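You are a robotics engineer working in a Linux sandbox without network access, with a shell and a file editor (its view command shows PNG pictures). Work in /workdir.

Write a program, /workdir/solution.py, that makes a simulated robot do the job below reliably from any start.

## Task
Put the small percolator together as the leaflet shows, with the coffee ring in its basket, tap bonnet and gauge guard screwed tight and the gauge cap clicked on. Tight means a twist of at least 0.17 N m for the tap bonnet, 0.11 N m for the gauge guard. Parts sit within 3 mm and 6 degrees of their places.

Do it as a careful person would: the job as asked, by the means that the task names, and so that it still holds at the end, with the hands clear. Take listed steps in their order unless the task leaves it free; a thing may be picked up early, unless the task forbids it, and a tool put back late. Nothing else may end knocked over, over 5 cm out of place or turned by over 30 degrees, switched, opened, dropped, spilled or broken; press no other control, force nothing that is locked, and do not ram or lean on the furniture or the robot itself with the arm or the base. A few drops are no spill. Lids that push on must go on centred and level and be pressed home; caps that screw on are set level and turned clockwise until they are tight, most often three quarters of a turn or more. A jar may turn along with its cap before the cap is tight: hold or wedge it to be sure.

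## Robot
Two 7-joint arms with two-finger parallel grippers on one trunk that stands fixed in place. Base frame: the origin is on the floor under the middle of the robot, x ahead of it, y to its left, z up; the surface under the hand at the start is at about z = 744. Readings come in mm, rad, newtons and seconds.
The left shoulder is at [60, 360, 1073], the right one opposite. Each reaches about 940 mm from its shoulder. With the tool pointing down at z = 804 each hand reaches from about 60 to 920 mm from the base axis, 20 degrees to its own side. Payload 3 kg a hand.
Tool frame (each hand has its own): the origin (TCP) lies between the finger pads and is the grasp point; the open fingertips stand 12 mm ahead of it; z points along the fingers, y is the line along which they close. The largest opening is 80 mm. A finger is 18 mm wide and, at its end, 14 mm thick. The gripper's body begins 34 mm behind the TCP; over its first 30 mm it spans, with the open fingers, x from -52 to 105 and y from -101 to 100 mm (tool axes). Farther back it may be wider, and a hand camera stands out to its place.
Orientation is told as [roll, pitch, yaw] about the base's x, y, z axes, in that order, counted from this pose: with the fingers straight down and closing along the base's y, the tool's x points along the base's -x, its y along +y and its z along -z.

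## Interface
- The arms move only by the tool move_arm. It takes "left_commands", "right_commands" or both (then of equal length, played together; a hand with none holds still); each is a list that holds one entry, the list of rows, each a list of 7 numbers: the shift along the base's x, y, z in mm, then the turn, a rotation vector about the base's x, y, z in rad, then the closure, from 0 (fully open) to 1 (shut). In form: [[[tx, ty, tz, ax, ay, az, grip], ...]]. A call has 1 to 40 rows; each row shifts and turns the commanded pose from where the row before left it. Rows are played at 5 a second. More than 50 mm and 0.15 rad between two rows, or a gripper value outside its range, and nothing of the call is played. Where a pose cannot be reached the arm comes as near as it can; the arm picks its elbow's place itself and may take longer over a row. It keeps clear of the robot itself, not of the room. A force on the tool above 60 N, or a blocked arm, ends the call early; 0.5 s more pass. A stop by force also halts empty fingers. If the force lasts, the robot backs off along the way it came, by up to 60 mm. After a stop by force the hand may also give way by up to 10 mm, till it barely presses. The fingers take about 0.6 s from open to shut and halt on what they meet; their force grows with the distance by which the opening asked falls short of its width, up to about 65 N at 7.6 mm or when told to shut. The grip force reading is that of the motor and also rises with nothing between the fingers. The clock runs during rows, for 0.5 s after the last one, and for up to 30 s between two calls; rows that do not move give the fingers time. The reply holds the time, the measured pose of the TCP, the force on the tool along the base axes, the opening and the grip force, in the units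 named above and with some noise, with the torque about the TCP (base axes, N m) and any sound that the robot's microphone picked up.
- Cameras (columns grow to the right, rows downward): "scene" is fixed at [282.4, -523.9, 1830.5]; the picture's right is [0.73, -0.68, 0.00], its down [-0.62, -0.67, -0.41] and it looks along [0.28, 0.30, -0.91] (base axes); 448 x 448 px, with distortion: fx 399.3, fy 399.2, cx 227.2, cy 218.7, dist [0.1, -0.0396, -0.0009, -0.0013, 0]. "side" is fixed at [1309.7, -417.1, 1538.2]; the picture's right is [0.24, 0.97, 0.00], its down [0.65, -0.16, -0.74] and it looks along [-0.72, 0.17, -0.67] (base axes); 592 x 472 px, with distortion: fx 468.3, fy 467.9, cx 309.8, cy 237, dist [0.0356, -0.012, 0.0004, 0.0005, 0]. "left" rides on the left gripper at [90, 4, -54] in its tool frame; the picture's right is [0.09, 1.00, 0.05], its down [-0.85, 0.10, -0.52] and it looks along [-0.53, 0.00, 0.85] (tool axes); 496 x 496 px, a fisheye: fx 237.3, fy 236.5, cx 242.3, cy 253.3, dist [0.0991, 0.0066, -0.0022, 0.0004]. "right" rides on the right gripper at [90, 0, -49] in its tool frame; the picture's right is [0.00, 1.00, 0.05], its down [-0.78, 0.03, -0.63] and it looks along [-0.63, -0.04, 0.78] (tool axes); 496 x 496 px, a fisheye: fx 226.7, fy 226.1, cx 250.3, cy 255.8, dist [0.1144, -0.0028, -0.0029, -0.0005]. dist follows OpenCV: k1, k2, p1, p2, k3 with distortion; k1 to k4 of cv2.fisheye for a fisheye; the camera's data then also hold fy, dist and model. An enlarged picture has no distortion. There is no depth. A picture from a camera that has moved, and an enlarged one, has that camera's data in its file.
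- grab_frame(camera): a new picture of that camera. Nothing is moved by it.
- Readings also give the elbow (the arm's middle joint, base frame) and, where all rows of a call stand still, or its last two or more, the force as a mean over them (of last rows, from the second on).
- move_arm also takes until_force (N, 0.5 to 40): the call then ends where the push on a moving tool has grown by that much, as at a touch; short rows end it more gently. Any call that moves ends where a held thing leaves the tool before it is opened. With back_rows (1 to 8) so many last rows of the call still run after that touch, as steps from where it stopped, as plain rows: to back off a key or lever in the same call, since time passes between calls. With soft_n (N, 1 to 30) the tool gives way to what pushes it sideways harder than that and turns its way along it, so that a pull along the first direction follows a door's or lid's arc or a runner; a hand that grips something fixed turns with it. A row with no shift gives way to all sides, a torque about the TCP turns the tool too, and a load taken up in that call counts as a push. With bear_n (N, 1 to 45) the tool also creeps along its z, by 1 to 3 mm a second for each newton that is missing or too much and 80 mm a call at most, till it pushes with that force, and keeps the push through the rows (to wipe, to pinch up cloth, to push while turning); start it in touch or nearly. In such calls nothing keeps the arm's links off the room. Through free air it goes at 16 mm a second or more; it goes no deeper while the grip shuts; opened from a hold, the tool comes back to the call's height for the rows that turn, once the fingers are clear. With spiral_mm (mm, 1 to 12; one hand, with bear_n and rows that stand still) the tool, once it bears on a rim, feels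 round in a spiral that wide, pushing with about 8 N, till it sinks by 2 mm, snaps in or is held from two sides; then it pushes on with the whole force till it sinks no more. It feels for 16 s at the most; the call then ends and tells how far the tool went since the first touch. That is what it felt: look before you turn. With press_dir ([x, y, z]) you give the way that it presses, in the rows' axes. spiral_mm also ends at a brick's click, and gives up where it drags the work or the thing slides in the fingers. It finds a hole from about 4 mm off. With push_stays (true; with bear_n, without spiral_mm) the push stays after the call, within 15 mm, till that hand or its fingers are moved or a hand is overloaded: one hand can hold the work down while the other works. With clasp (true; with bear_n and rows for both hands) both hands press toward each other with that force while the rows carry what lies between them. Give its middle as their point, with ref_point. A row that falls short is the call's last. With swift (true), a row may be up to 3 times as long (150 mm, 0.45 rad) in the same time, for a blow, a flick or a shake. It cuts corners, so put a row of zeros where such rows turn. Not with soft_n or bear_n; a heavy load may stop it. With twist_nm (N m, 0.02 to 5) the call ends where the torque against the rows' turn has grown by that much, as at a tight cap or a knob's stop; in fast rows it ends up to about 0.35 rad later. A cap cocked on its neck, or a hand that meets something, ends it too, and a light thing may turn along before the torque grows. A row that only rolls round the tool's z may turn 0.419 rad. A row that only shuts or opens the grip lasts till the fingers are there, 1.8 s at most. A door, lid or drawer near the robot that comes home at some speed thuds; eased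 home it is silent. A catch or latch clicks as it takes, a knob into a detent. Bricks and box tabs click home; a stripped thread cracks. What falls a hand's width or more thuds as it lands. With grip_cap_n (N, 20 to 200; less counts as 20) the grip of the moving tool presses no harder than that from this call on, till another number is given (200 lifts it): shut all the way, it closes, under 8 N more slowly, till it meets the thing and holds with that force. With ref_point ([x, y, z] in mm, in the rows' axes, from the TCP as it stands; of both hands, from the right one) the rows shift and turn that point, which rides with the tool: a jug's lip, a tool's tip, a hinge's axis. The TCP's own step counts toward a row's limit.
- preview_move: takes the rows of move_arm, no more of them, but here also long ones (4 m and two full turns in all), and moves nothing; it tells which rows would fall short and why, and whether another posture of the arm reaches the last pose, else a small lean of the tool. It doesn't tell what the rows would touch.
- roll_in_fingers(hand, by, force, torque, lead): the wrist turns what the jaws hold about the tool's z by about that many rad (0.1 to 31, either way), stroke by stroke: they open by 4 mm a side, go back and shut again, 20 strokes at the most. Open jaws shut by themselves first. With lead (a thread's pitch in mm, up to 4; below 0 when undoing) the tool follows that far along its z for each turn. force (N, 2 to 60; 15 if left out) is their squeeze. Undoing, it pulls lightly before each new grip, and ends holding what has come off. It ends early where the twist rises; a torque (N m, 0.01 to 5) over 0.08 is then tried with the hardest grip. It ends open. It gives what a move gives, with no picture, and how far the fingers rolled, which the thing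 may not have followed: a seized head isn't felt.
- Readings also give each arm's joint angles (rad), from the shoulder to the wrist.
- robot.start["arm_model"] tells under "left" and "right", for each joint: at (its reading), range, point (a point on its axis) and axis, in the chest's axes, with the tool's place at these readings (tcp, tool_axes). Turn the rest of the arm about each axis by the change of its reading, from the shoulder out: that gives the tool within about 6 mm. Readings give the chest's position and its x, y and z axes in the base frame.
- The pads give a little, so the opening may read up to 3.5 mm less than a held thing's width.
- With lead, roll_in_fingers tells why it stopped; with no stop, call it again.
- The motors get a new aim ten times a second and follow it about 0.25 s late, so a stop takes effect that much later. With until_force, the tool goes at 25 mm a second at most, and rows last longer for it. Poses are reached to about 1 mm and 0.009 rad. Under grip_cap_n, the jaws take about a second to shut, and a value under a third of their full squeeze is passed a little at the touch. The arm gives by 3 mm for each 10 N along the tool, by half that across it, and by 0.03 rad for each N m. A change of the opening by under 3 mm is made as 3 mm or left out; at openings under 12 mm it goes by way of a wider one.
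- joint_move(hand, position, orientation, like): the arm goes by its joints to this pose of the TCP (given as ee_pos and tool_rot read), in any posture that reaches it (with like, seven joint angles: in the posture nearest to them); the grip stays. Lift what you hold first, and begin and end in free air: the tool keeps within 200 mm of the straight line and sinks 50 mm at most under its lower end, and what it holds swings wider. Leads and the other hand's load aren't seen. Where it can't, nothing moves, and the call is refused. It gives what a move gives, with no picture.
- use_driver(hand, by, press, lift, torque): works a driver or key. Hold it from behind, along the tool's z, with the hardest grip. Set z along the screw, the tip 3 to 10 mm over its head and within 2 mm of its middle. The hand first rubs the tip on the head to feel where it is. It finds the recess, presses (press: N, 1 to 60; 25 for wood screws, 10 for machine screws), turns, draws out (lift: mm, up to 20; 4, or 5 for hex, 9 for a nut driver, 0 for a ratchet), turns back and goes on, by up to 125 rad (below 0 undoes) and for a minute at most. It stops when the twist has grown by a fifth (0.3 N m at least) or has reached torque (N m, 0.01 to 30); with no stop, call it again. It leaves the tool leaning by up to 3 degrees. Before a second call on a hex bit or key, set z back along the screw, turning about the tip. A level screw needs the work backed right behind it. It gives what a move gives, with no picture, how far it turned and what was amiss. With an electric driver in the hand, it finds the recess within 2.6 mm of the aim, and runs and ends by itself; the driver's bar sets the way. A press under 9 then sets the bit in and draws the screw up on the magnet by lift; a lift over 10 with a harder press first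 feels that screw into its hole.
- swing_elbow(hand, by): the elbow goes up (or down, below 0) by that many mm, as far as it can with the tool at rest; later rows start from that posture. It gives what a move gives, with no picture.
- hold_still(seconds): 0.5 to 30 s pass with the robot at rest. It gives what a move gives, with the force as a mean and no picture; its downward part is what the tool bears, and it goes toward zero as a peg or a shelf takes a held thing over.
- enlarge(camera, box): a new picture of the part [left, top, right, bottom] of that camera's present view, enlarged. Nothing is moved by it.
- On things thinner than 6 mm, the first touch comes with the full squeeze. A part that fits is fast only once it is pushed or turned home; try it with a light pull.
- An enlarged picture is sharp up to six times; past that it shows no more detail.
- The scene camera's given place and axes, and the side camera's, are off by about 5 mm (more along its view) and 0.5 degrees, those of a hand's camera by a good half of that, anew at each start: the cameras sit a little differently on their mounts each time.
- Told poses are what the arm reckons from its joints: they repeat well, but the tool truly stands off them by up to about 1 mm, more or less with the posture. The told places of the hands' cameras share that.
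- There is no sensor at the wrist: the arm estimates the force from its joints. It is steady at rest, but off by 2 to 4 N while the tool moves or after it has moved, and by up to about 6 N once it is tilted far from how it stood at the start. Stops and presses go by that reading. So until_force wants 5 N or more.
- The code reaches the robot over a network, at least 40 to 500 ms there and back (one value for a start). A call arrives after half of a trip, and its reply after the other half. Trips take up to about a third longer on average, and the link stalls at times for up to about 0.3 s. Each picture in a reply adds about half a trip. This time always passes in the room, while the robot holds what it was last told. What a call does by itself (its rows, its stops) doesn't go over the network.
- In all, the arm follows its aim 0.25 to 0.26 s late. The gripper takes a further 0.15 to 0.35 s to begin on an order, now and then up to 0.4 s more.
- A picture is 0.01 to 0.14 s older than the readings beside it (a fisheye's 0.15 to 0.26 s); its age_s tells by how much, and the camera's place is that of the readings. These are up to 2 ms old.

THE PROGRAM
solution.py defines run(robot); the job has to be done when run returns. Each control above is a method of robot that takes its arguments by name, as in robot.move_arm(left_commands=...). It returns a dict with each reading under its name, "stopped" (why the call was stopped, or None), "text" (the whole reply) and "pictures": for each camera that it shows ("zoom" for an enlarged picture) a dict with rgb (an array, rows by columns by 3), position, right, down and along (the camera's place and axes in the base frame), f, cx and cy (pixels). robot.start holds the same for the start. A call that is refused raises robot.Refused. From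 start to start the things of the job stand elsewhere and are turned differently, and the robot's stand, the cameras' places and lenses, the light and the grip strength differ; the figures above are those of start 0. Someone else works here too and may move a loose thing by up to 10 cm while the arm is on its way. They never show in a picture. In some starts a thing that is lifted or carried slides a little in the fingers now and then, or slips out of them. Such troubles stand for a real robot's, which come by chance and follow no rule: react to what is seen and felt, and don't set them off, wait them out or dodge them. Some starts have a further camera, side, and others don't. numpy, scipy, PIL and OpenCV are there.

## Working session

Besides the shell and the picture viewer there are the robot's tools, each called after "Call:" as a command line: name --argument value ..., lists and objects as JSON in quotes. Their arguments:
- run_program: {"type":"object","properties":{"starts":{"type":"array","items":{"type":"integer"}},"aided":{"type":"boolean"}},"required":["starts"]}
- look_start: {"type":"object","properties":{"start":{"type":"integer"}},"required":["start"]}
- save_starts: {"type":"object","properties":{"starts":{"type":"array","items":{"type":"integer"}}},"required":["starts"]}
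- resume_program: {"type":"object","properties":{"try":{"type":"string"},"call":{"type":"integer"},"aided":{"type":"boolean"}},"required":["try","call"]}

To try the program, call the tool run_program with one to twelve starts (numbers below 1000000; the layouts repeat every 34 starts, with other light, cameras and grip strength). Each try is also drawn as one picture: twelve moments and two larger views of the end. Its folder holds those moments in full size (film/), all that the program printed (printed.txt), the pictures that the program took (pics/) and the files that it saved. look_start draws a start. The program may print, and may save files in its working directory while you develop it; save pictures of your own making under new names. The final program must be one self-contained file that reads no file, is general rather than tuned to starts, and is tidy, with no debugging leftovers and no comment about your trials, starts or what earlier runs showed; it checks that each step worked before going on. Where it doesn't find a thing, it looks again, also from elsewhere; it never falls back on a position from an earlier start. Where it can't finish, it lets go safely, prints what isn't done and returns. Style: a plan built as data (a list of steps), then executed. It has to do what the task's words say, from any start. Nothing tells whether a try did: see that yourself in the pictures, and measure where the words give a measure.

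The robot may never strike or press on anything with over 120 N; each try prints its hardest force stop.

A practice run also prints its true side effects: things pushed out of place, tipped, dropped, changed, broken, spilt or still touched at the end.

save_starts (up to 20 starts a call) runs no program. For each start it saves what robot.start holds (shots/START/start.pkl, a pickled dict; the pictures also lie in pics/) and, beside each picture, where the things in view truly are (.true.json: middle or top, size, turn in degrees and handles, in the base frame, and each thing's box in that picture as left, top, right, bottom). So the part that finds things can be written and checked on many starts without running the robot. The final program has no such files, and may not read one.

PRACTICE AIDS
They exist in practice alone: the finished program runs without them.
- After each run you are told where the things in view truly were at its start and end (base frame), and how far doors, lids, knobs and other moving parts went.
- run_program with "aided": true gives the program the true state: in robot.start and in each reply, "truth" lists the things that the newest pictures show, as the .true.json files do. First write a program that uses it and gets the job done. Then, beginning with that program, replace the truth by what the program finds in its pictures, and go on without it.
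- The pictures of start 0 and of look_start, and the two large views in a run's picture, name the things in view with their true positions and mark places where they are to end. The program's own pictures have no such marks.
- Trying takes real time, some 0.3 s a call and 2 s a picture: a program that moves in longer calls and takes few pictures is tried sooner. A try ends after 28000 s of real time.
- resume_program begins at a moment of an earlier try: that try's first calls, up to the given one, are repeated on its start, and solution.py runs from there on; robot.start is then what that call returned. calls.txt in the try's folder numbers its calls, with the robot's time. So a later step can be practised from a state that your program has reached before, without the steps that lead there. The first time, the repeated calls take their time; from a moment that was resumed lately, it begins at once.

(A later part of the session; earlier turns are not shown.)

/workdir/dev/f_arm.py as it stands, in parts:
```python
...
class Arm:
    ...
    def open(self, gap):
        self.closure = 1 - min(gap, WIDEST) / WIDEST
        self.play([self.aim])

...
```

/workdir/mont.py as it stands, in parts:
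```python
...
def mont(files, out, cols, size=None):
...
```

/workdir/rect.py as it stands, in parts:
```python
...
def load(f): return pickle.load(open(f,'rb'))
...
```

```bash
cd /workdir && cat dev/g_exp.py dev/h_exp.py; cat tr.py rect.py mont.py mk.sh
```

```text
@dataclass(frozen=True)
class Step:
    part: str
    seat: np.ndarray
    entry: float
    home: float
    drop: float
    width: float
    bite: float
    aside: float = 0.0
    over: tuple = ()
    finish: str = ""
    play: float = 16

AXIS = vec(0, 0, 0)
PLAN = [
    Step("pump stem", AXIS, 72, 62, 10, 10, 135),
    Step("stem spring", AXIS, 212, 133.5, 72, 19, 3, over=("pump stem",)),
    Step("basket", AXIS, 212, 149.5, 30, 18, 36, over=("pump stem",)),
    Step("coffee ring", AXIS, 212, 152, 70, 35, 2, aside=32, play=8),
    Step("spreader plate", AXIS, 212, 192, 12, 27, 6),
    Step("lid", AXIS, 225, 217.5, 2, 33, 31, finish="press"),
    Step("seat cup", TAP, 97.5, 72, 8, 8, 28, finish="press"),
    Step("tap spring", TAP, 110, 86.5, 14, 16, 2, over=("seat cup",)),
    Step("bonnet", TAP, 110, 88, 2, 34.5, 7, over=("seat cup", "tap spring"), finish="screw"),
    Step("gauge guard", GAUGE, 90.5, 82.5, 2, 22, 105, finish="screw"),
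    Step("sight tube", GAUGE, 207.5, 90.5, 12, 13, 115),
    Step("gauge cap", GAUGE, 217.5, 201, 2, 30, 7, over=("sight tube", "gauge guard"), finish="click"),
]
TRUE = {"pump stem": "pump stem", "stem spring": "stem spring", "basket": "coffee basket", "coffee ring": "coffee filter ring",
        "spreader plate": "spreader plate", "lid": "percolator lid", "seat cup": "tap seat cup", "tap spring": "tap spring",
        "bonnet": "tap bonnet", "gauge guard": "gauge guard", "sight tube": "sight tube", "gauge cap": "gauge cap"}


def world_of(T):
    W = {}
    for n, m in TRUE.items():
        if m in T:
            t = T[m]
            R = turn(rad(t["yaw"]) * UP) @ turn(vec(0, rad(t["tilt"]), 0))
            W[n] = Pose(vec(*t["centre"]) - R[:, 2] * t["size"][2] / 2, R)
    if "small percolator" in T:
        t = T["small percolator"]; a = rad(t["yaw"])
        W["percolator"] = upright((t["centre"][0] - 28.5 * sin(a), t["centre"][1] + 28.5 * cos(a), t["foot_top_z"][0]), a - pi / 2)
    for n in ("basket tray", "lid tray"):
        if n in T:
            W[n] = upright((*T[n]["centre"][:2], T[n]["foot_top_z"][0]), rad(T[n]["yaw"]))
    if "percolator leaflet" in T:
        t = T["percolator leaflet"]; a = rad(t["yaw"] + 90)
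        W["leaflet"] = upright(vec(*t["centre"][:2], t["foot_top_z"][0]) - 96 * level(a), a)
    elif "basket tray" in W:
        a = rad(T["basket tray"]["yaw"] + 90)
        W["leaflet"] = upright(W["basket tray"].p + 235 * level(a), a)
    return W


class Planner:
    def __init__(self, chains, world):
        self.chains, self.world = chains, world

    def relief(self, *without):
        return Relief(self.world["percolator"].p[2], [
            pose.out(SHAPES["tray" if name.endswith("tray") else name].cloud) for name, pose in self.world.items() if name not in without])

    def takes(self, side, step, relief):
        pose = self.world[step.part]
        yaw, tilt = lattice(YAWS, TILTS).T
        R = attitude(yaw, tilt)
        height = step.bite + 8.5 * np.cos(tilt) + 8.85 * np.abs(np.sin(tilt))
        p = pose.p + height[:, None] * UP + step.aside * R[..., 1] - PAD * R[..., 2]
        return rate(self.chains[side], relief, p, yaw, tilt, finger_points(step.width, step.width + step.play), 3, p[:, 2] + 60)

    def puts(self, side, step, held, seat, relief):
        tilt = np.full(len(YAWS), atan2(-held.axis[0], -held.axis[2]))
        p = seat + step.home * UP - apply(attitude(YAWS, tilt), held.p)
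        clear = 225 if step.seat is AXIS else step.entry
        return rate(self.chains[side], relief, p, YAWS, tilt, finger_points(step.width, step.width + 8), step.drop, p[:, 2] + clear - step.home + 14)

    def plan(self, step, sides=("left", "right")):
        relief, under = self.relief(step.part), self.relief(step.part, *step.over)
        seat, options = self.world["percolator"].out(step.seat), []
        for side in sides:
            takes = self.takes(side, step, relief)
            for tilt in {take.tilt for take in takes}:
                best = [take for take in takes if take.tilt == tilt][:6]
                held = best[0].pose.inverse() @ self.world[step.part]
                puts = self.puts(side, step, held, seat, under)
                if step.finish == "screw":
                    puts = [replace(p, cost=p.cost + 8 - min(8, sum(abs(o.yaw - p.yaw + 0.6) < 0.75 for o in puts)) * 1.0) for p in puts]
                options += [(a.cost + b.cost + 0.15 * abs(a.yaw - b.yaw), side, a, b) for a in best for b in puts]
        options.sort(key=lambda o: o[0])
        for cost, side, take, put in options[:30]:
            held = take.pose.inverse() @ self.world[step.part]
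            load = np.r_[finger_points(step.width, step.width), held.out(SHAPES[step.part].cloud[::7])]
            way = route(self.chains[side], relief, take.raised(30), put.raised(step.entry - step.home + 12), load)
            if way:
                return cost, side, take, put
        return None

LOG = []
np.set_printoptions(suppress=True)
def log(*a):
    LOG.append(" ".join(str(np.round(x, 2)) if isinstance(x, (np.ndarray, float)) else str(x) for x in a))
    open("log.txt", "w").write("\n".join(LOG) + "\n")

def project(c, P):
    d = np.atleast_2d(P) - c['position']; x, y, z = d @ c['right'], d @ c['down'], d @ c['along']
    if c.get('model') == 'fisheye':
        r = np.hypot(x, y) + 1e-9; t = np.arctan2(r, z); k = c['dist']
        s = t * (1 + k[0] * t**2 + k[1] * t**4 + k[2] * t**6 + k[3] * t**8) / r; a, b = x * s, y * s
    else:
        a, b = x / z, y / z
    return np.c_[c['f'] * a + c['cx'], c.get('fy', c['f']) * b + c['cy']]

class Exp:
    def __init__(s, robot):
        s.robot = robot; s.arms = {h: Arm(robot, h) for h in ("left", "right")}
        s.T = {t["name"]: t for t in robot.start["truth"]}; s.world = world_of(s.T)
        s.P = Planner({h: a.chain for h, a in s.arms.items()}, s.world); s.n = 0; s.z0 = s.world["percolator"].p[2]
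        s.done = set()
    def snap(s, arm, tag, at=None, size=120):
        r = s.robot.grab_frame(camera=arm.side); c = r["pictures"][arm.side]; s.T.update({t["name"]: t for t in r["truth"]})
        st = {k: v for k, v in arm.reply.items() if k not in ("pictures", "text", "truth")}
        s.n += 1; z = None
        if at is not None:
            u = project(c, at)[0]; h = size / 2 / norm(at - c["position"]) * c["f"]
            z = s.robot.enlarge(camera=arm.side, box=[int(v) for v in np.clip([*(u - h), *(u + h)], 0, 496)])["pictures"]["zoom"]
            cv2.imwrite(f"z{s.n:02d}_{tag}.png", z["rgb"][:, :, ::-1])
        import pickle; pickle.dump((c, z, st, r["truth"], arm.side), open(f"z{s.n:02d}_{tag}.pkl", "wb"))
        return {t["name"]: t for t in r["truth"]}
    def tell(s, arm, what, held=None):
        rel = "" if held is None else s.world["percolator"].into((arm.pose @ held).p)
        log("  ", what, "stop", str(arm.reply["stopped"])[:60], "foot", rel, "gap", arm.gap, "gf", arm.reading("grasp_force"), "F", arm.reading("ft_force"), "T", arm.reading("ft_torque"),
            [l for l in arm.reply["text"].split("\n") if not l.startswith(("left", "right", "time", "chest", "truth", "stop")) and len(l) < 300])
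    def travel(s, arm, goal, load, *without):
        way = route(arm.chain, s.P.relief(*without), arm.stance, goal, load)
        if way is None: raise Trouble("no way")
        arm.follow(way)
    def park(s, arm):
        out = np.sign(arm.chain.shoulder[1]); p = arm.chain.shoulder + 400 * level(out * 0.85); p[2] = s.z0 + 340
        if norm(arm.aim.p - p) > 20: s.travel(arm, Stance(p, out * 0.85, 0.0), finger_points(0, 80))
    def where(s, step, seen):
        if TRUE[step.part] not in seen: return log("   unseen")
        w = world_of(s.T); log("   TRUE in pot frame", w["percolator"].into(w[step.part].p) - step.seat, "tilt", s.T[TRUE[step.part]]["tilt"], "yaw", s.T[TRUE[step.part]]["yaw"], "pot", w["percolator"].p, s.T["small percolator"]["yaw"])
    def do(s, step):
        cost, side, take, put = s.P.plan(step); arm = s.arms[side]; tag = step.part.replace(" ", "_")
        log(step.part, side, "tilt", np.degrees(take.tilt), "yaws", np.degrees([take.yaw, put.yaw]), "cost", cost)
        s.park(s.arms["left" if side == "right" else "right"])
        arm.open(step.width + step.play)
        s.travel(arm, take.raised(50), finger_points(0, arm.gap))
        seen = s.snap(arm, tag + "_a", s.world[step.part].p + step.bite * UP)
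        moved = False
        for n, new in world_of(s.T).items():
            if n not in s.done and n != "leaflet" and norm(new.p - s.world[n].p) > 1.5:
                log("   MOVED", n, s.world[n].p, new.p); s.world[n] = new; moved = True
        if moved: return s.do(step)
        arm.go(take.pose, 5, until_force=7); s.tell(arm, "down")
        arm.shut(25); s.tell(arm, "shut")
        held = arm.pose.inverse() @ s.world[step.part]
        arm.shift(30 * UP, 10); s.tell(arm, "lift")
        foot = s.world["percolator"].into((put.pose @ held).p)[2]
        load = np.r_[finger_points(step.width, step.width), held.out(SHAPES[step.part].cloud[::7])]
        seat = s.world["percolator"].out(step.seat)
        above = replace(put, p=seat + (step.entry + 12) * UP - put.pose.R @ held.p)
        s.travel(arm, above, load, step.part); s.tell(arm, "above", held)
        seen = s.snap(arm, tag + "_b", seat + (step.entry + 12) * UP); s.where(step, seen)
        if TRUE[step.part] in seen:
            new = arm.pose.inverse() @ world_of(s.T)[step.part]; log("   slide", new.p - held.p, new.axis - held.axis)
        depth = step.entry + 12 - foot + (0 if foot > step.home + 1 else 6)
        if depth > 8: arm.lower(8, 2); depth -= 8
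        if depth > 0: arm.lower(depth)
        s.tell(arm, "lowered", held)
        s.snap(arm, tag + "_c", seat + (step.entry) * UP, 80)
        if step.finish in ("press", "click"):
            arm.shut(60)
            for f in (6, 10, 15, 20, 30):
                arm.play([arm.aim] * 8, bear_n=f, press_dir=[0, 0, -1]); s.tell(arm, f"press {f}", held)
        if step.finish == "screw":
            s.screw(arm, step, held, seat)
        arm.open(step.width + 8); s.tell(arm, "open")
        arm.shift(45 * UP, 15); s.done.add(step.part)
        s.world[step.part] = s.world["percolator"] @ Pose(step.seat + step.home * UP)
        seen = s.snap(arm, tag + "_d", seat + min(step.entry, step.home + 20) * UP, 140); s.where(step, seen)
    def screw(s, arm, step, held, seat):
        st = arm.stance; relief = s.P.relief(step.part, *step.over)
        yaws = st.yaw + np.radians(np.arange(-90, 91, 5)); off = st.p - seat
        p = seat + apply(turn(np.multiply.outer(yaws - st.yaw, UP)), off)
        ok = rate(arm.chain, relief, p, yaws, np.full(len(yaws), st.tilt), finger_points(step.width, step.width + 8), 0.5, p[:, 2])
        ok = sorted(round(np.degrees(wrap(o.yaw - st.yaw))) for o in ok); log("   free yaws", ok)
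        hi = lo = 0
        while hi + 5 in ok: hi += 5
        while lo - 5 in ok: lo -= 5
        def arc(a, b, d):
            n = max(1, ceil(abs(b - a) / d)); base = arm.aim; centre = Pose(seat)
            return [centre @ upright((0, 0, 0), rad((b - a) * k / n)) @ centre.inverse() @ base for k in range(1, n + 1)]
        at = 0; grip = 20; stuck = 0; last = None
        for k in range(26):
            tz = []
            while at > lo:
                b = max(lo, at - 10); arm.play(arc(at, b, 2.5)); at = b; tz.append(arm.reading("ft_torque")[2])
                if "heard" in arm.reply["text"]: s.tell(arm, "HEARD", held)
            log("   tz", np.array(tz)); s.tell(arm, f"turn {k} grip {grip}", held)
            s.where(step, s.snap(arm, f"turn{k}")); yaw = s.T[TRUE[step.part]]["yaw"]
            if last is not None and abs(np.degrees(wrap(rad(last - yaw)))) < 0.6 * (hi - lo):
                stuck += 1; grip = (20, 20, 30, 45, 65, 65)[stuck]
                if stuck == 5: break
            last = yaw
            arm.open(step.width + 8); arm.play(arc(at, hi, 7)); at = hi; arm.shut(grip)

def run(robot):
    e = Exp(robot)
    for step in PLAN[6:10]:
        try: e.do(step)
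        except Trouble as t: log("TROUBLE", t); return
    for a in e.arms.values(): e.park(a)
import pickle, json, glob, numpy as np
def truth(i):
    T={}
    for f in glob.glob(f'shots/{i}/pics/*.true.json'):
        for t in json.load(open(f))['things']: T[t['name']]=t
    return T
import sys,pickle,cv2,numpy as np
sys.path.insert(0,'dev')
from base0 import *
def load(f): return pickle.load(open(f,'rb'))
def rect(c,O,U,V,w,h,s,grid=10):
    # plane O + u U + v V, u in w, v in h
    us=np.arange(w[0],w[1],1/s); vs=np.arange(h[1],h[0],-1/s)
    uu,vv=np.meshgrid(us,vs); P=np.array(O)+uu.reshape(-1,1)*U+vv.reshape(-1,1)*V
    px=project(c,P).astype(np.float32).reshape(len(vs),len(us),2)
    im=cv2.remap(np.ascontiguousarray(c['rgb'][:,:,::-1]),px[...,0],px[...,1],cv2.INTER_CUBIC)
    im=(255*(im/255.)**0.7).astype(np.uint8)
    o=im.copy()
    for u in range(int(np.ceil(w[0]/grid))*grid,int(w[1]),grid):
        x=int(round((u-w[0])*s)); cv2.line(o,(x,0),(x,len(vs)),(0,255,0),1); cv2.putText(im,str(u),(x-8,10),0,.35,(0,255,255),1)
    for v in range(int(np.ceil(h[0]/grid))*grid,int(h[1]),grid):
        y=int(round((h[1]-v)*s)); cv2.line(o,(0,y),(len(us),y),(0,255,0),1); cv2.putText(im,str(v),(0,y+3),0,.35,(0,255,255),1)
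    return cv2.addWeighted(im,.75,o,.25,0)
def vrect(c,O,w,h,s,grid=10):
    d=np.array(O,float)-c['position']; d[2]=0; d/=np.linalg.norm(d)
    return rect(c,O,np.array([d[1],-d[0],0]),np.array([0,0,1.]),w,h,s,grid)
import sys, cv2, numpy as np
def mont(files, out, cols, size=None):
    ims=[cv2.imread(f) if isinstance(f,str) else f for f in files]
    if size is None: size=(max(i.shape[1] for i in ims), max(i.shape[0] for i in ims))
    o=[]
    for i in ims:
        s=min(size[0]/i.shape[1], size[1]/i.shape[0])
        j=cv2.resize(i,(int(i.shape[1]*s),int(i.shape[0]*s)),interpolation=cv2.INTER_AREA if s<1 else cv2.INTER_CUBIC) if s!=1 else i
        c=np.zeros((size[1],size[0],3),np.uint8); c[:j.shape[0],:j.shape[1]]=j; o.append(c)
    while len(o)%cols: o.append(np.zeros_like(o[0]))
    cv2.imwrite(out,np.vstack([np.hstack(o[r:r+cols]) for r in range(0,len(o),cols)]))
if __name__=='__main__':
    mont(sys.argv[3:],sys.argv[1],int(sys.argv[2]))
cd /workdir/dev && cat "$@" > ../solution.py && python -c "import ast;ast.parse(open('../solution.py').read())" && wc -l ../solution.py
```

```bash
cd /workdir && cat cal2.py | head -120; cat dev/base0.py; cat dev/e5.py; ls runs; ls runs/010_start0 runs/012_start8 runs/013_start28; ls shots/0 shots/0/pics
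```

```text
from rect import *
from cal1 import axes
import glob
from scipy.optimize import least_squares
from mont import mont
ref=pickle.load(open('cal1.pkl','rb'))
G0=dict(a=8.75,zt=-5.,y0=0.,t=9.4,ts=8.2,tp=14.4,gw=3.,gd=1.6,zg=3.4,zb=11.,yo=27.,xo=10.,zo=-21.,y1=16.,x1=8.75,yi=20.,zi=-24.,xi=-10.,yk=13.,xk=10.,zk=-21.5,yk2=17.,gw2=3.,gd2=1.6,a2=8.75)
def segs(g):
    globals().update(g)
    return [((a,y0,zt),(a,y0+t,zt)),((a,y0+t,zt),(a,y0+t,zt+13)),((a,y0,zt),(a,y0,zg-gw2)),((a,y0,zg-gw2),(a,y0+gd2,zg)),((a,y0+gd2,zg),(a,y0,zg+gw2)),
     ((a,y0,zt),(gw,y0,zt)),((gw,y0,zt),(0,y0+gd,zt)),((0,y0+gd,zt),(-gw,y0,zt)),((-gw,y0,zt),(-a,y0,zt)),((-a,y0,zt),(-a,y0+ts,zt)),((-a,y0+ts,zt),(a,y0+ts,zt)),
     ((a,tp,zt),(a,tp,zt+13)),((a-.3,y0+1,zb),(a-.3,y0+t,zb)),((xo,yo,zo),(xo,yo,-31)),((x1,y1,zt),(xo,yo,zo)),((-a,y0+ts,zt),(xi,yi,zi))]
def pts(g,gap,sides):
    P=[];T=[];I=[]
    for s in sides:
        for k,(p,q) in enumerate(segs(g)):
            p=np.array(p,float);q=np.array(q,float); n=NS[k]
            u=np.linspace(.2,.8,n)[:,None]; w=p+(q-p)*u; w[:,1]=s*(w[:,1]+gap/2); d=(q-p)*[1,s,1]
            P.append(w);T.append(np.tile(d/np.linalg.norm(d),(n,1))); I+= [k]*n
    return np.vstack(P),np.vstack(T),np.array(I)
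NS=[10,10,4,3,3,4,3,3,4,8,12,10,8,8,12,12]
def prep(c):
    return cv2.GaussianBlur(np.sqrt(c['rgb'].astype(np.float32)*255+200),(0,0),.9)
def prof(img,px,n,L):
    s=np.arange(-L-1,L+1.01,.5); t=np.c_[-n[:,1],n[:,0]]; acc=0
    for k in (-1.5,0,1.5):
        q=(px[:,None]+s[None,:,None]*n[:,None]+k*t[:,None]).astype(np.float32)
        acc=acc+cv2.remap(img,q[...,0],q[...,1],cv2.INTER_LINEAR,borderMode=cv2.BORDER_REPLICATE)/3
    return s[1:-1],np.linalg.norm(acc[:,2:]-acc[:,:-2],axis=2)
class Shot:
    def __init__(s,f,h,sg):
        s.c,st=load(f); s.gap=st[h+'_finger_gap']; s.sides=[sg] if sg else [1,-1]; s.img=prep(s.c)
        p=np.array(st[h+'_ee_pos']); M=rot_of(st[h+'_tool_rot']); s.t=M.T@(s.c['position']-p); s.A=M.T@axes(s.c)
    def proj(s,P,x):
        d=(P-s.t0-s.A0@x[:3])@(s.A0@Rot.from_rotvec(x[3:]/1000).as_matrix()); return d[:,:2]/d[:,2:]*s.c['f']+[s.c['cx'],s.c['cy']]
    def geo(s,g,x):
        P,T,I=pts(g,s.gap,s.sides); u=s.proj(P,x); t=s.proj(P+.1*T,x)-u; t/=np.linalg.norm(t,axis=1,keepdims=True); return u,np.c_[-t[:,1],t[:,0]],I
    def search(s,g,x,L):
        u,n,I=s.geo(g,x); d,e=prof(s.img,u,n,L); w=e*np.exp(-.5*(d/L)**2); k=np.clip(w.argmax(1),1,len(d)-2); r=np.arange(len(k))
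        a,b,c=e[r,k-1],e[r,k],e[r,k+1]; off=d[k]+.5*np.clip((a-c)/(2*(a-2*b+c)-1e-6),-1,1)
        s.q=u+off[:,None]*n; s.n=n; s.w=np.minimum(b/6,1)*(b>1.5)*(b>=a)*(b>=c)*(u.min(1)>5)*(u.max(1)<490); s.I=I
    def res(s,g,x): return ((s.proj(pts(g,s.gap,s.sides)[0],x)-s.q)*s.n).sum(1)*s.w
def coarse(S,g,x):
    for sh in S:
        sh.gx=cv2.Sobel(cv2.GaussianBlur(sh.img,(0,0),2),-1,1,0)/8; sh.gy=cv2.Sobel(cv2.GaussianBlur(sh.img,(0,0),2),-1,0,1)/8
    best=(-1,None)
    for step,rng in ((.7,9),(.25,1)):
        gr=np.arange(-rng,rng+.01,step); D=np.stack(np.meshgrid(gr,gr,gr),-1).reshape(-1,3); sc=0
        for sh in S:
            u,n,I=sh.geo(g,x); u=u[::2];n=n[::2]; J=np.stack([sh.geo(g,x+np.eye(6)[k])[0][::2]-u for k in range(3)])
            q=np.clip(np.rint(u+np.einsum('dk,knc->dnc',D,J)).astype(int),0,495); H,W=sh.img.shape[:2]; qx=np.minimum(q[...,0],W-1); qy=np.minimum(q[...,1],H-1)
            v=np.abs(sh.gx[qy,qx,1]*n[:,0]+sh.gy[qy,qx,1]*n[:,1]); sc=sc+np.minimum(v,3).mean(1)
        x=x+np.r_[D[sc.argmax()],0,0,0]
    return x
if __name__=='__main__':
    inst=[];X=[]
    for (R,h),x in ref.items():
        S=[Shot(f'{R}/{h}_fin{g}_{sg}.pkl',h,sg) for g,sg in ((0,1),(0,-1),(.4,1),(.4,-1),(.8,0))]
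        for s in S: s.t0=np.mean([k.t for k in S],0); s.A0=Rot.from_matrix([k.A for k in S]).mean().as_matrix()
        x=coarse(S[:2],G0,np.r_[0,0,0,x[3:]]); print(R,h,np.round(x,2),[s.gap for s in S]); inst.append(S); X.append(x)
    keys=[k for k in G0 if k not in('zt','y0','yk','xk','zk','yk2','a2','zi','zo')]; X=np.array(X); R0_=X[:,3:].copy()
    v=np.r_[X.ravel(),[G0[k] for k in keys],np.zeros(16)]
    def un(v): return v[:48].reshape(8,6),{**G0,**dict(zip(keys,v[48:48+len(keys)]))},v[48+len(keys):].reshape(8,2)
    def setgap(S,dg):
        for s,k in zip(S,(None,None,0,0,1)):
            if not hasattr(s,'g0'): s.g0=s.gap
            s.gap=s.g0+(0 if k is None else dg[k])
    for L in (12,7,4,3,3):
        X,g,dg=un(v)
        for S,x,e in zip(inst,X,dg):
            setgap(S,e)
            for s in S: s.search(g,x,L)
        def res(v):
            X,g,dg=un(v); o=[]
            for S,x,e in zip(inst,X,dg):
                setgap(S,e); o+=[s.res(g,x) for s in S]
            return np.r_[np.concatenate(o),((X[:,3:]-R0_)*.7).ravel(),(v[48:48+len(keys)]-[G0[k] for k in keys])*.2,dg.ravel()*2]
        r=least_squares(res,v,loss='soft_l1',f_scale=L/8,max_nfev=6); v=r.x; print(L,np.median(np.abs(r.fun)))
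    X,g,dg=un(v); print({k:round(float(g[k]),2) for k in g}); print(np.round(np.c_[X,X[:,3:]-R0_,dg],2))
    print('mean tool-frame shift',np.mean([S[0].A0@x[:3] for S,x in zip(inst,X)],0))
    pickle.dump((g,X),open('cal2.pkl','wb'))
    E=np.concatenate([s.res(g,x) for S,x in zip(inst,X) for s in S]); I=np.concatenate([s.I for S in inst for s in S]); W=np.concatenate([s.w for S in inst for s in S])
    for k in range(16): print(k,'%.2f %.2f'%(np.median(np.abs(E[(I==k)&(W>0)])),W[I==k].mean()),end=' | ')
    o=[]
    for S,x in list(zip(inst,X))[::4]:
        for s in (S[0],S[1],S[4]):
            im=cv2.resize(s.c['rgb'][:,:,::-1],None,fx=1.3,fy=1.3)
            for u in s.geo(g,x)[0]: cv2.circle(im,tuple(np.rint(((u+.5)*1.3-.5)*8).astype(int)),8,(0,0,255),-1,cv2.LINE_AA,3)
            o.append(im)
    mont(o,'v/m.png',3)
    print()
    for S,x in zip(inst,X):
        y=np.r_[x[:3],0,0,0]; y=coarse(S[:2],g,y)
        for L in (8,4,3,3):
            for s in S[:2]: s.search(g,y,L)
            y=least_squares(lambda y:np.r_[np.concatenate([s.res(g,y) for s in S[:2]]),y[3:]*.05],y,loss='cauchy',f_scale=L/6).x
        print(np.round(y-x,2))
import numpy as np, cv2, pickle
from scipy.spatial.transform import Rotation as Rot
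R0=np.diag([-1.,1,-1])
def rot_of(rpy): return Rot.from_euler('xyz',rpy).as_matrix()@R0
def Rz(a): return Rot.from_rotvec([0,0,a]).as_matrix()
def ori(yaw,tilt=0):
    return Rz(np.radians(yaw))@Rot.from_rotvec([0,-np.radians(tilt),0]).as_matrix()@R0
def project(c,P):
    d=np.atleast_2d(P)-c['position']
    x,y,z=d@c['right'],d@c['down'],d@c['along']
    m=c.get('model')
    if m=='fisheye':
        r=np.hypot(x,y)+1e-9; t=np.arctan2(r,z); k=c['dist']
        s=t*(1+k[0]*t**2+k[1]*t**4+k[2]*t**6+k[3]*t**8)/r; a,b=x*s,y*s
    else:
        a,b=x/z,y/z
        if m=='radial':
            k1,k2,p1,p2,k3=c['dist']; r2=a*a+b*b; g=1+k1*r2+k2*r2**2+k3*r2**3
            a,b=a*g+2*p1*a*b+p2*(r2+2*a*a), b*g+p1*(r2+2*b*b)+2*p2*a*b
    return np.c_[c['f']*a+c['cx'], c.get('fy',c['f'])*b+c['cy']]
class D:
    def __init__(s,robot):
        s.r=robot; s.st=robot.start; s.g={'left':0.,'right':0.}; s.n=0; s.pics=dict(robot.start['pictures'])
    def pose(s,h): return np.array(s.st[h+'_ee_pos']), rot_of(s.st[h+'_tool_rot'])
    def upd(s,r):
        s.st={**s.st,**r}; s.pics.update(r.get('pictures') or {}); return r
    def go(s,h,p,R=None,g=None,step=30,**kw):
        p0,Ra=s.pose(h); R=Ra if R is None else R
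        if g is not None: s.g[h]=g
        w=Rot.from_matrix(R@Ra.T).as_rotvec(); d=np.array(p)-p0
        n=int(max(1,np.ceil(np.linalg.norm(d)/step),np.ceil(np.linalg.norm(w)/.14)))
        r=s.upd(s.r.move_arm(**{h+'_commands':[[[*map(float,d/n),*map(float,w/n),s.g[h]]]*n]},**kw))
        q,Rb=s.pose(h)
        print('go',h,np.round(p,1),'err',np.round(q-p,1),np.round(Rot.from_matrix(Rb@R.T).as_rotvec(),3),r['stopped'],r[h+'_ft_force'],r[h+'_joint angles'],list(r.get('pictures') or {}))
        return r
    def zoom(s,cam,P,size,name=None,fresh=False):
        if fresh: s.upd(s.r.grab_frame(camera=cam))
        c=s.pics[cam]; u=project(c,P)[0]; h=size/2/np.linalg.norm(np.array(P)-c['position'])*c['f']
        H,W=c['rgb'].shape[:2]
        box=[int(max(0,u[0]-h)),int(max(0,u[1]-h)),int(min(W,u[0]+h)),int(min(H,u[1]+h))]
        try: r=s.r.enlarge(camera=cam,box=box)
        except s.r.Refused as e: print('refused',name,box,e); return
        z=r['pictures']['zoom']; s.n+=1; name=name or 'z%02d'%s.n
        cv2.imwrite(name+'.png',z['rgb'][:,:,::-1]); pickle.dump((z,{k:v for k,v in s.st.items() if k!='pictures'}),open(name+'.pkl','wb'))
        print(name,box,r['text'][-200:])
        return z
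def run(robot):
    import io,contextlib
    d=D(robot); T={t['name']:t for t in robot.start['truth']}
    zt=T['small percolator']['foot_top_z'][0]; out={}
    def st(): return {k:v for k,v in d.st.items() if k not in('pictures','text','truth')}
    def frame(h,name):
        d.upd(robot.grab_frame(camera=h)); out[name]=(d.pics[h],st())
    def zoom(h,pts,name):
        u=project(d.pics[h],pts); box=[int(v) for v in np.clip([*u.min(0),*u.max(0)],0,496)]
        out[name]=(robot.enlarge(camera=h,box=box)['pictures']['zoom'],st())
    cen={'left':np.mean([T[n]['centre'] for n in('coffee basket','spreader plate')],0)+[0,0,0],'right':np.mean([T[n]['centre'] for n in('percolator lid','coffee filter ring')],0)}
    with contextlib.redirect_stdout(io.StringIO()):
      for h in ('left','right'):
        out[h+'_0']=(d.pics[h],st()); p,R=d.pose(h)
        for sg in (1,-1):
            zoom(h,p+np.array([[x,sg*y,z] for x in(-12,14) for y,z in((36,16),(58,16),(40,-34),(72,-34))])@R.T,f'{h}_fin{sg}')
      for h,s in (('left',1),('right',-1)):
        for k,(off,yaw) in enumerate((([20,0],0),([-90,s*110],-s*45))):
            p=np.r_[cen[h][:2]+off,zt+335]; sh=np.array([60,s*360]); r=np.linalg.norm(p[:2]-sh); p[:2]=sh+(p[:2]-sh)*np.clip(r,380,730)/r
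            d.go(h,p,ori(yaw),step=45); d.upd(robot.hold_still(seconds=.5)); frame(h,f'{h}_{k+1}')
            n=2 if h=='left' else 1; w=250 if h=='left' else 200
            for i in range(n):
                for j in range(n):
                    xs=np.linspace(-w,w,n+1); pts=[[cen[h][0]+x,cen[h][1]+y,zt] for x in (xs[i]-8,xs[i+1]+8) for y in (xs[j]-8,xs[j+1]+8)]
                    zoom(h,np.array(pts),f'{h}_{k+1}_{i}{j}')
    pickle.dump(out,open('survey.pkl','wb'))
003_start1
004_start4
005_start1
006_start1
008_start1
008_start3
008_start5
008_start7
009_start3
010_start0
010_start1
010_start12
010_start13
010_start14
010_start16
010_start21
010_start27
010_start29
010_start31
010_start4
010_start9
011_start8
012_start8
013_start28
014_start1
014_start12
014_start4
014_start8
runs/010_start0:
calls.txt
film.png
printed.txt
solution.py
survey.pkl

runs/012_start8:
calls.txt
film.png
log.txt
printed.txt
solution.py
z01_pump_stem_a.pkl
z01_pump_stem_a.png
z02_pump_stem_b.pkl
z02_pump_stem_b.png
z03_pump_stem_c.pkl
z03_pump_stem_c.png
z04_pump_stem_d.pkl
z04_pump_stem_d.png
z05_stem_spring_a.pkl
z05_stem_spring_a.png
z06_stem_spring_b.pkl
z06_stem_spring_b.png
z07_stem_spring_c.pkl
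z07_stem_spring_c.png
z08_stem_spring_d.pkl
z08_stem_spring_d.png
z09_basket_a.pkl
z09_basket_a.png
z10_basket_a.pkl
z10_basket_a.png
z11_basket_b.pkl
z11_basket_b.png
z12_basket_c.pkl
z12_basket_c.png
z13_basket_d.pkl
z13_basket_d.png
z14_coffee_ring_a.pkl
z14_coffee_ring_a.png
z15_coffee_ring_b.pkl
z15_coffee_ring_b.png
z16_coffee_ring_c.pkl
z16_coffee_ring_c.png
z17_coffee_ring_d.pkl
z17_coffee_ring_d.png
z18_spreader_plate_a.pkl
z18_spreader_plate_a.png
z19_spreader_plate_a.pkl
z19_spreader_plate_a.png
z20_spreader_plate_b.pkl
z20_spreader_plate_b.png
z21_spreader_plate_c.pkl
z21_spreader_plate_c.png
z22_spreader_plate_d.pkl
z22_spreader_plate_d.png
z23_lid_a.pkl
z23_lid_a.png
z24_lid_b.pkl
z24_lid_b.png
z25_lid_c.pkl
z25_lid_c.png
z26_lid_d.pkl
z26_lid_d.png
z27_seat_cup_a.pkl
z27_seat_cup_a.png
z28_seat_cup_a.pkl
z28_seat_cup_a.png
z29_seat_cup_b.pkl
z29_seat_cup_b.png
z30_seat_cup_c.pkl
z30_seat_cup_c.png
z31_seat_cup_d.pkl
z31_seat_cup_d.png
z32_tap_spring_a.pkl
z32_tap_spring_a.png
z33_tap_spring_a.pkl
z33_tap_spring_a.png
z34_tap_spring_b.pkl
z34_tap_spring_b.png
z35_tap_spring_c.pkl
z35_tap_spring_c.png
z36_tap_spring_d.pkl
z36_tap_spring_d.png
z37_bonnet_a.pkl
z37_bonnet_a.png
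z38_bonnet_a.pkl
z38_bonnet_a.png
z39_bonnet_b.pkl
z39_bonnet_b.png
z40_bonnet_c.pkl
z40_bonnet_c.png
z41_turn0.pkl
z42_turn1.pkl
z43_turn2.pkl
z44_turn3.pkl
z45_turn4.pkl
z46_turn5.pkl
z47_turn6.pkl
z48_bonnet_d.pkl
z48_bonnet_d.png
z49_gauge_guard_a.pkl
z49_gauge_guard_a.png
z50_gauge_guard_b.pkl
z50_gauge_guard_b.png
z51_gauge_guard_c.pkl
z51_gauge_guard_c.png
z52_turn0.pkl
z53_turn1.pkl
z54_turn2.pkl
z55_turn3.pkl
z56_turn4.pkl
z57_turn5.pkl
z58_turn6.pkl
z59_gauge_guard_d.pkl
z59_gauge_guard_d.png
z60_sight_tube_a.pkl
z60_sight_tube_a.png
z61_sight_tube_b.pkl
z61_sight_tube_b.png
z62_sight_tube_c.pkl
z62_sight_tube_c.png
z63_sight_tube_d.pkl
z63_sight_tube_d.png
z64_gauge_cap_a.pkl
z64_gauge_cap_a.png
z65_gauge_cap_b.pkl
z65_gauge_cap_b.png
z66_gauge_cap_c.pkl
z66_gauge_cap_c.png
z67_gauge_cap_d.pkl
z67_gauge_cap_d.png

runs/013_start28:
calls.txt
film.png
log.txt
printed.txt
solution.py
z01_seat_cup_a.pkl
z01_seat_cup_a.png
z02_seat_cup_b.pkl
z02_seat_cup_b.png
z03_seat_cup_c.pkl
z03_seat_cup_c.png
z04_seat_cup_d.pkl
z04_seat_cup_d.png
z05_tap_spring_a.pkl
z05_tap_spring_a.png
z06_tap_spring_b.pkl
z06_tap_spring_b.png
z07_tap_spring_c.pkl
z07_tap_spring_c.png
z08_tap_spring_d.pkl
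z08_tap_spring_d.png
z09_bonnet_a.pkl
z09_bonnet_a.png
z10_bonnet_b.pkl
z10_bonnet_b.png
z11_bonnet_c.pkl
z11_bonnet_c.png
z12_turn0.pkl
z13_turn1.pkl
z14_turn2.pkl
z15_turn3.pkl
z16_turn4.pkl
z17_turn5.pkl
z18_turn6.pkl
z19_turn7.pkl
z20_turn8.pkl
z21_turn9.pkl
z22_turn10.pkl
z23_turn11.pkl
z24_turn12.pkl
z25_turn13.pkl
z26_turn14.pkl
z27_turn15.pkl
z28_turn16.pkl
z29_turn17.pkl
z30_turn18.pkl
z31_bonnet_d.pkl
z31_bonnet_d.png
z32_gauge_guard_a.pkl
z32_gauge_guard_a.png
z33_gauge_guard_a.pkl
z33_gauge_guard_a.png
z34_gauge_guard_b.pkl
z34_gauge_guard_b.png
z35_gauge_guard_c.pkl
z35_gauge_guard_c.png
z36_turn0.pkl
z37_turn1.pkl
z38_turn2.pkl
z39_turn3.pkl
z40_turn4.pkl
z41_turn5.pkl
z42_turn6.pkl
z43_turn7.pkl
z44_turn8.pkl
z45_turn9.pkl
z46_turn10.pkl
z47_turn11.pkl
z48_turn12.pkl
z49_turn13.pkl
z50_turn14.pkl
z51_turn15.pkl
z52_turn16.pkl
z53_gauge_guard_d.pkl
z53_gauge_guard_d.png
shots/0:
pics
start.pkl

shots/0/pics:
000_left.json
000_left.png
000_left.true.json
000_right.json
000_right.png
000_right.true.json
000_scene.json
000_scene.png
000_scene.true.json
000_side.json
000_side.png
000_side.true.json
```

View /workdir/start0/pics/000_scene.png

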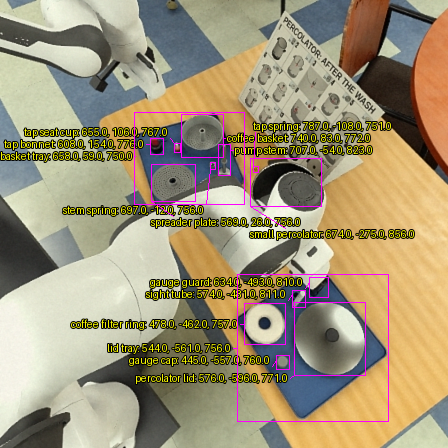

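```bash
cd /workdir && cat > t9.py <<'E'
import pickle,cv2,numpy as np,sys
from mont import mont
s=sys.argv[1]
D=pickle.load(open(f'runs/010_start{s}/survey.pkl','rb'))
print(list(D))
mont([D[k][0]['rgb'][:,:,::-1] for k in ['left_0','left_1','left_2','right_0','right_1','right_2','left_1_00','left_1_01','left_1_10']],'v/m.png',3)
print({k:v for k,v in D['left_1_00'][0].items() if k!='rgb'}); print({k:v for k,v in D['left_1'][0].items() if k!='rgb'})
E
python t9.py 4
```

```text
['left_0', 'left_fin1', 'left_fin-1', 'right_0', 'right_fin1', 'right_fin-1', 'left_1', 'left_1_00', 'left_1_01', 'left_1_10', 'left_1_11', 'left_2', 'left_2_00', 'left_2_01', 'left_2_10', 'left_2_11', 'right_1', 'right_1_00', 'right_2', 'right_2_00']
{'position': array([ 547.1,  143.1, 1133.6]), 'right': array([-0.0395,  0.9939, -0.103 ]), 'down': array([0.8116, 0.092 , 0.5769]), 'along': array([ 0.5829, -0.0608, -0.8103]), 'f': 432.6, 'cx': 401.1, 'cy': 689.0, 'age_s': 0.189}
{'position': array([ 547.1,  143.1, 1133.6]), 'right': array([-0.0395,  0.9939, -0.103 ]), 'down': array([0.8116, 0.092 , 0.5769]), 'along': array([ 0.5829, -0.0608, -0.8103]), 'f': 235.7, 'cx': 246.9, 'cy': 246.2, 'fy': 235.0, 'dist': array([0.0976, 0.0088, 0.0033, 0.0001]), 'model': 'fisheye', 'age_s': 0.188}
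```

View /workdir/v/m.png

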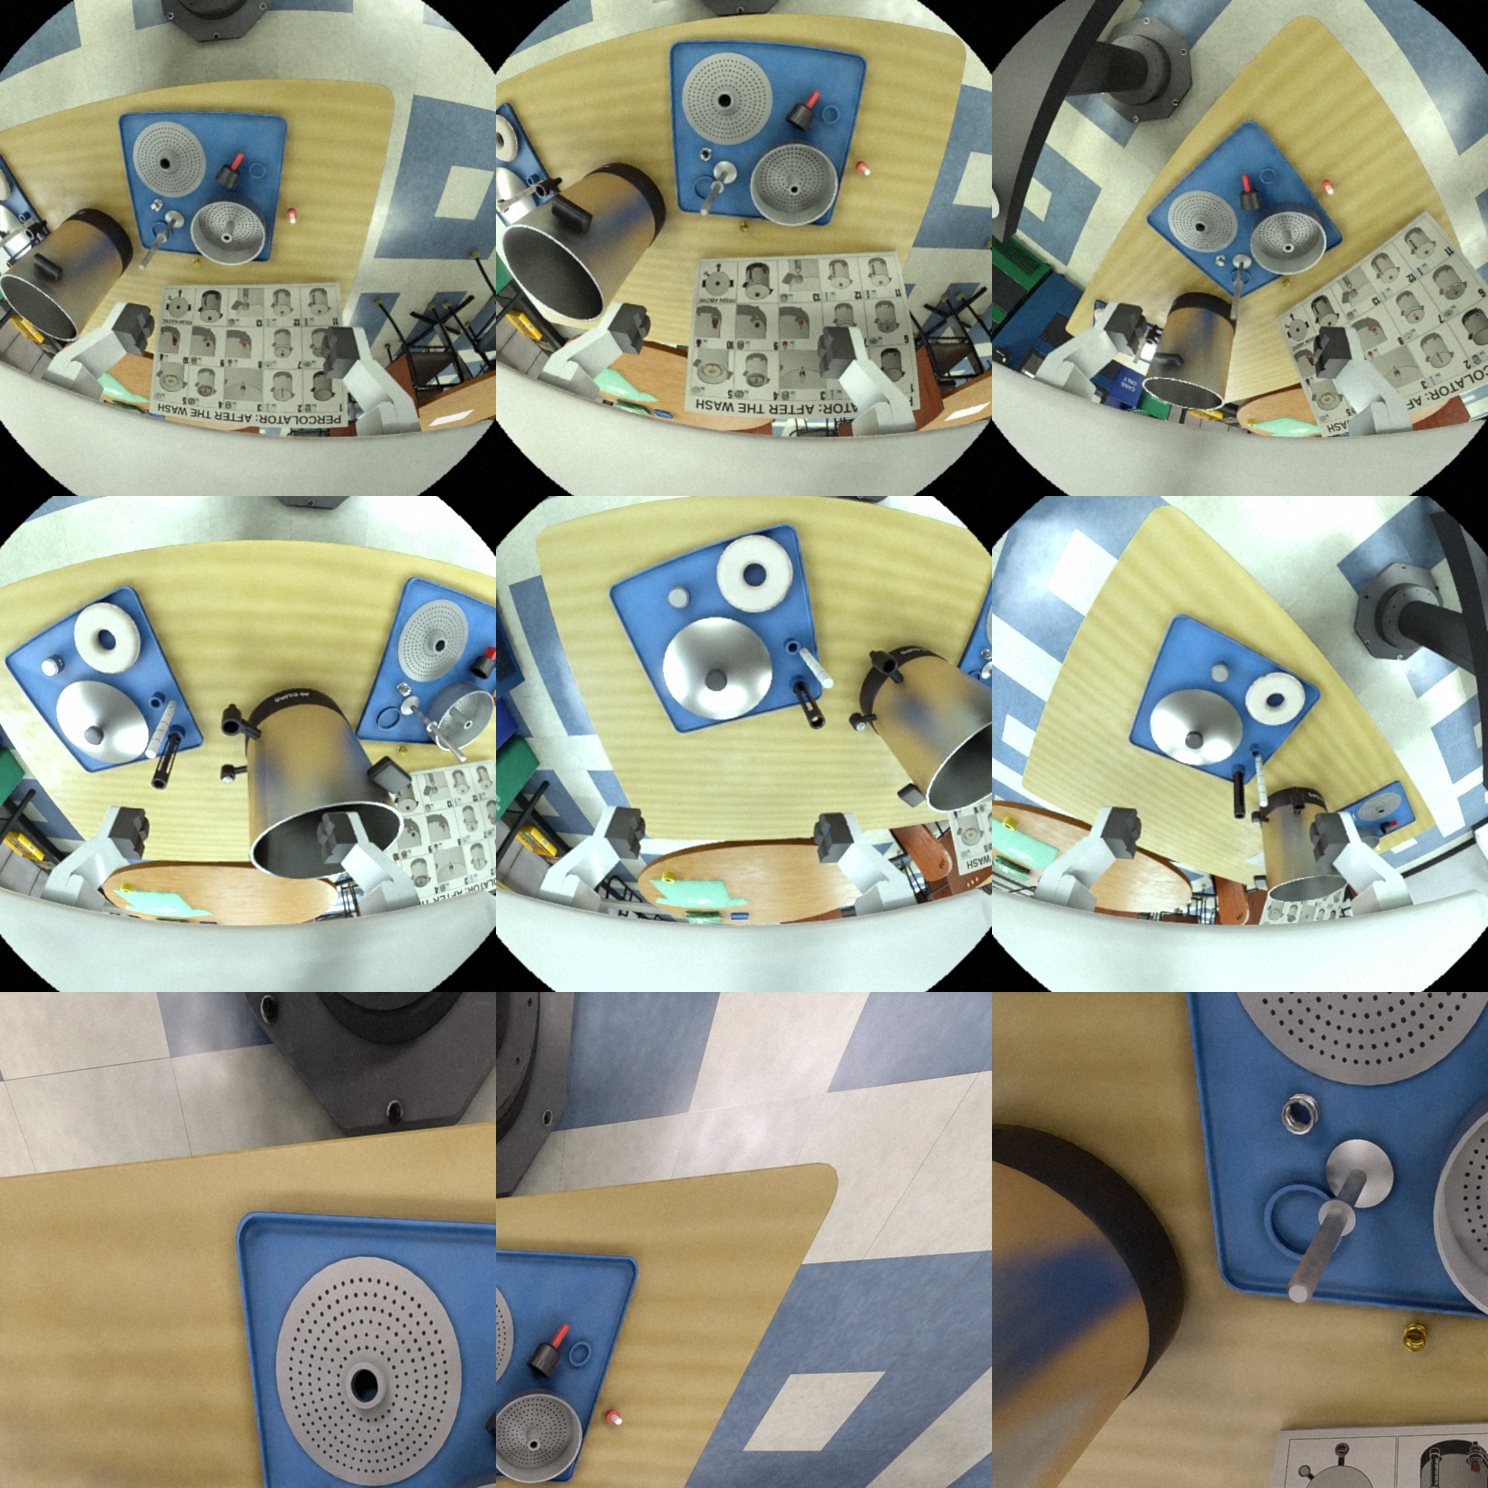

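```bash
cd /workdir && cat > t9.py <<'E'
import pickle,cv2,numpy as np,sys,glob
from mont import mont
fs=sorted(glob.glob('runs/012_start8/z*_b.png'))+sorted(glob.glob('runs/012_start8/z*_d.png'))
mont(fs,'v/m.png',6,(300,300))
E
python t9.py
```

```text
(no output)
```

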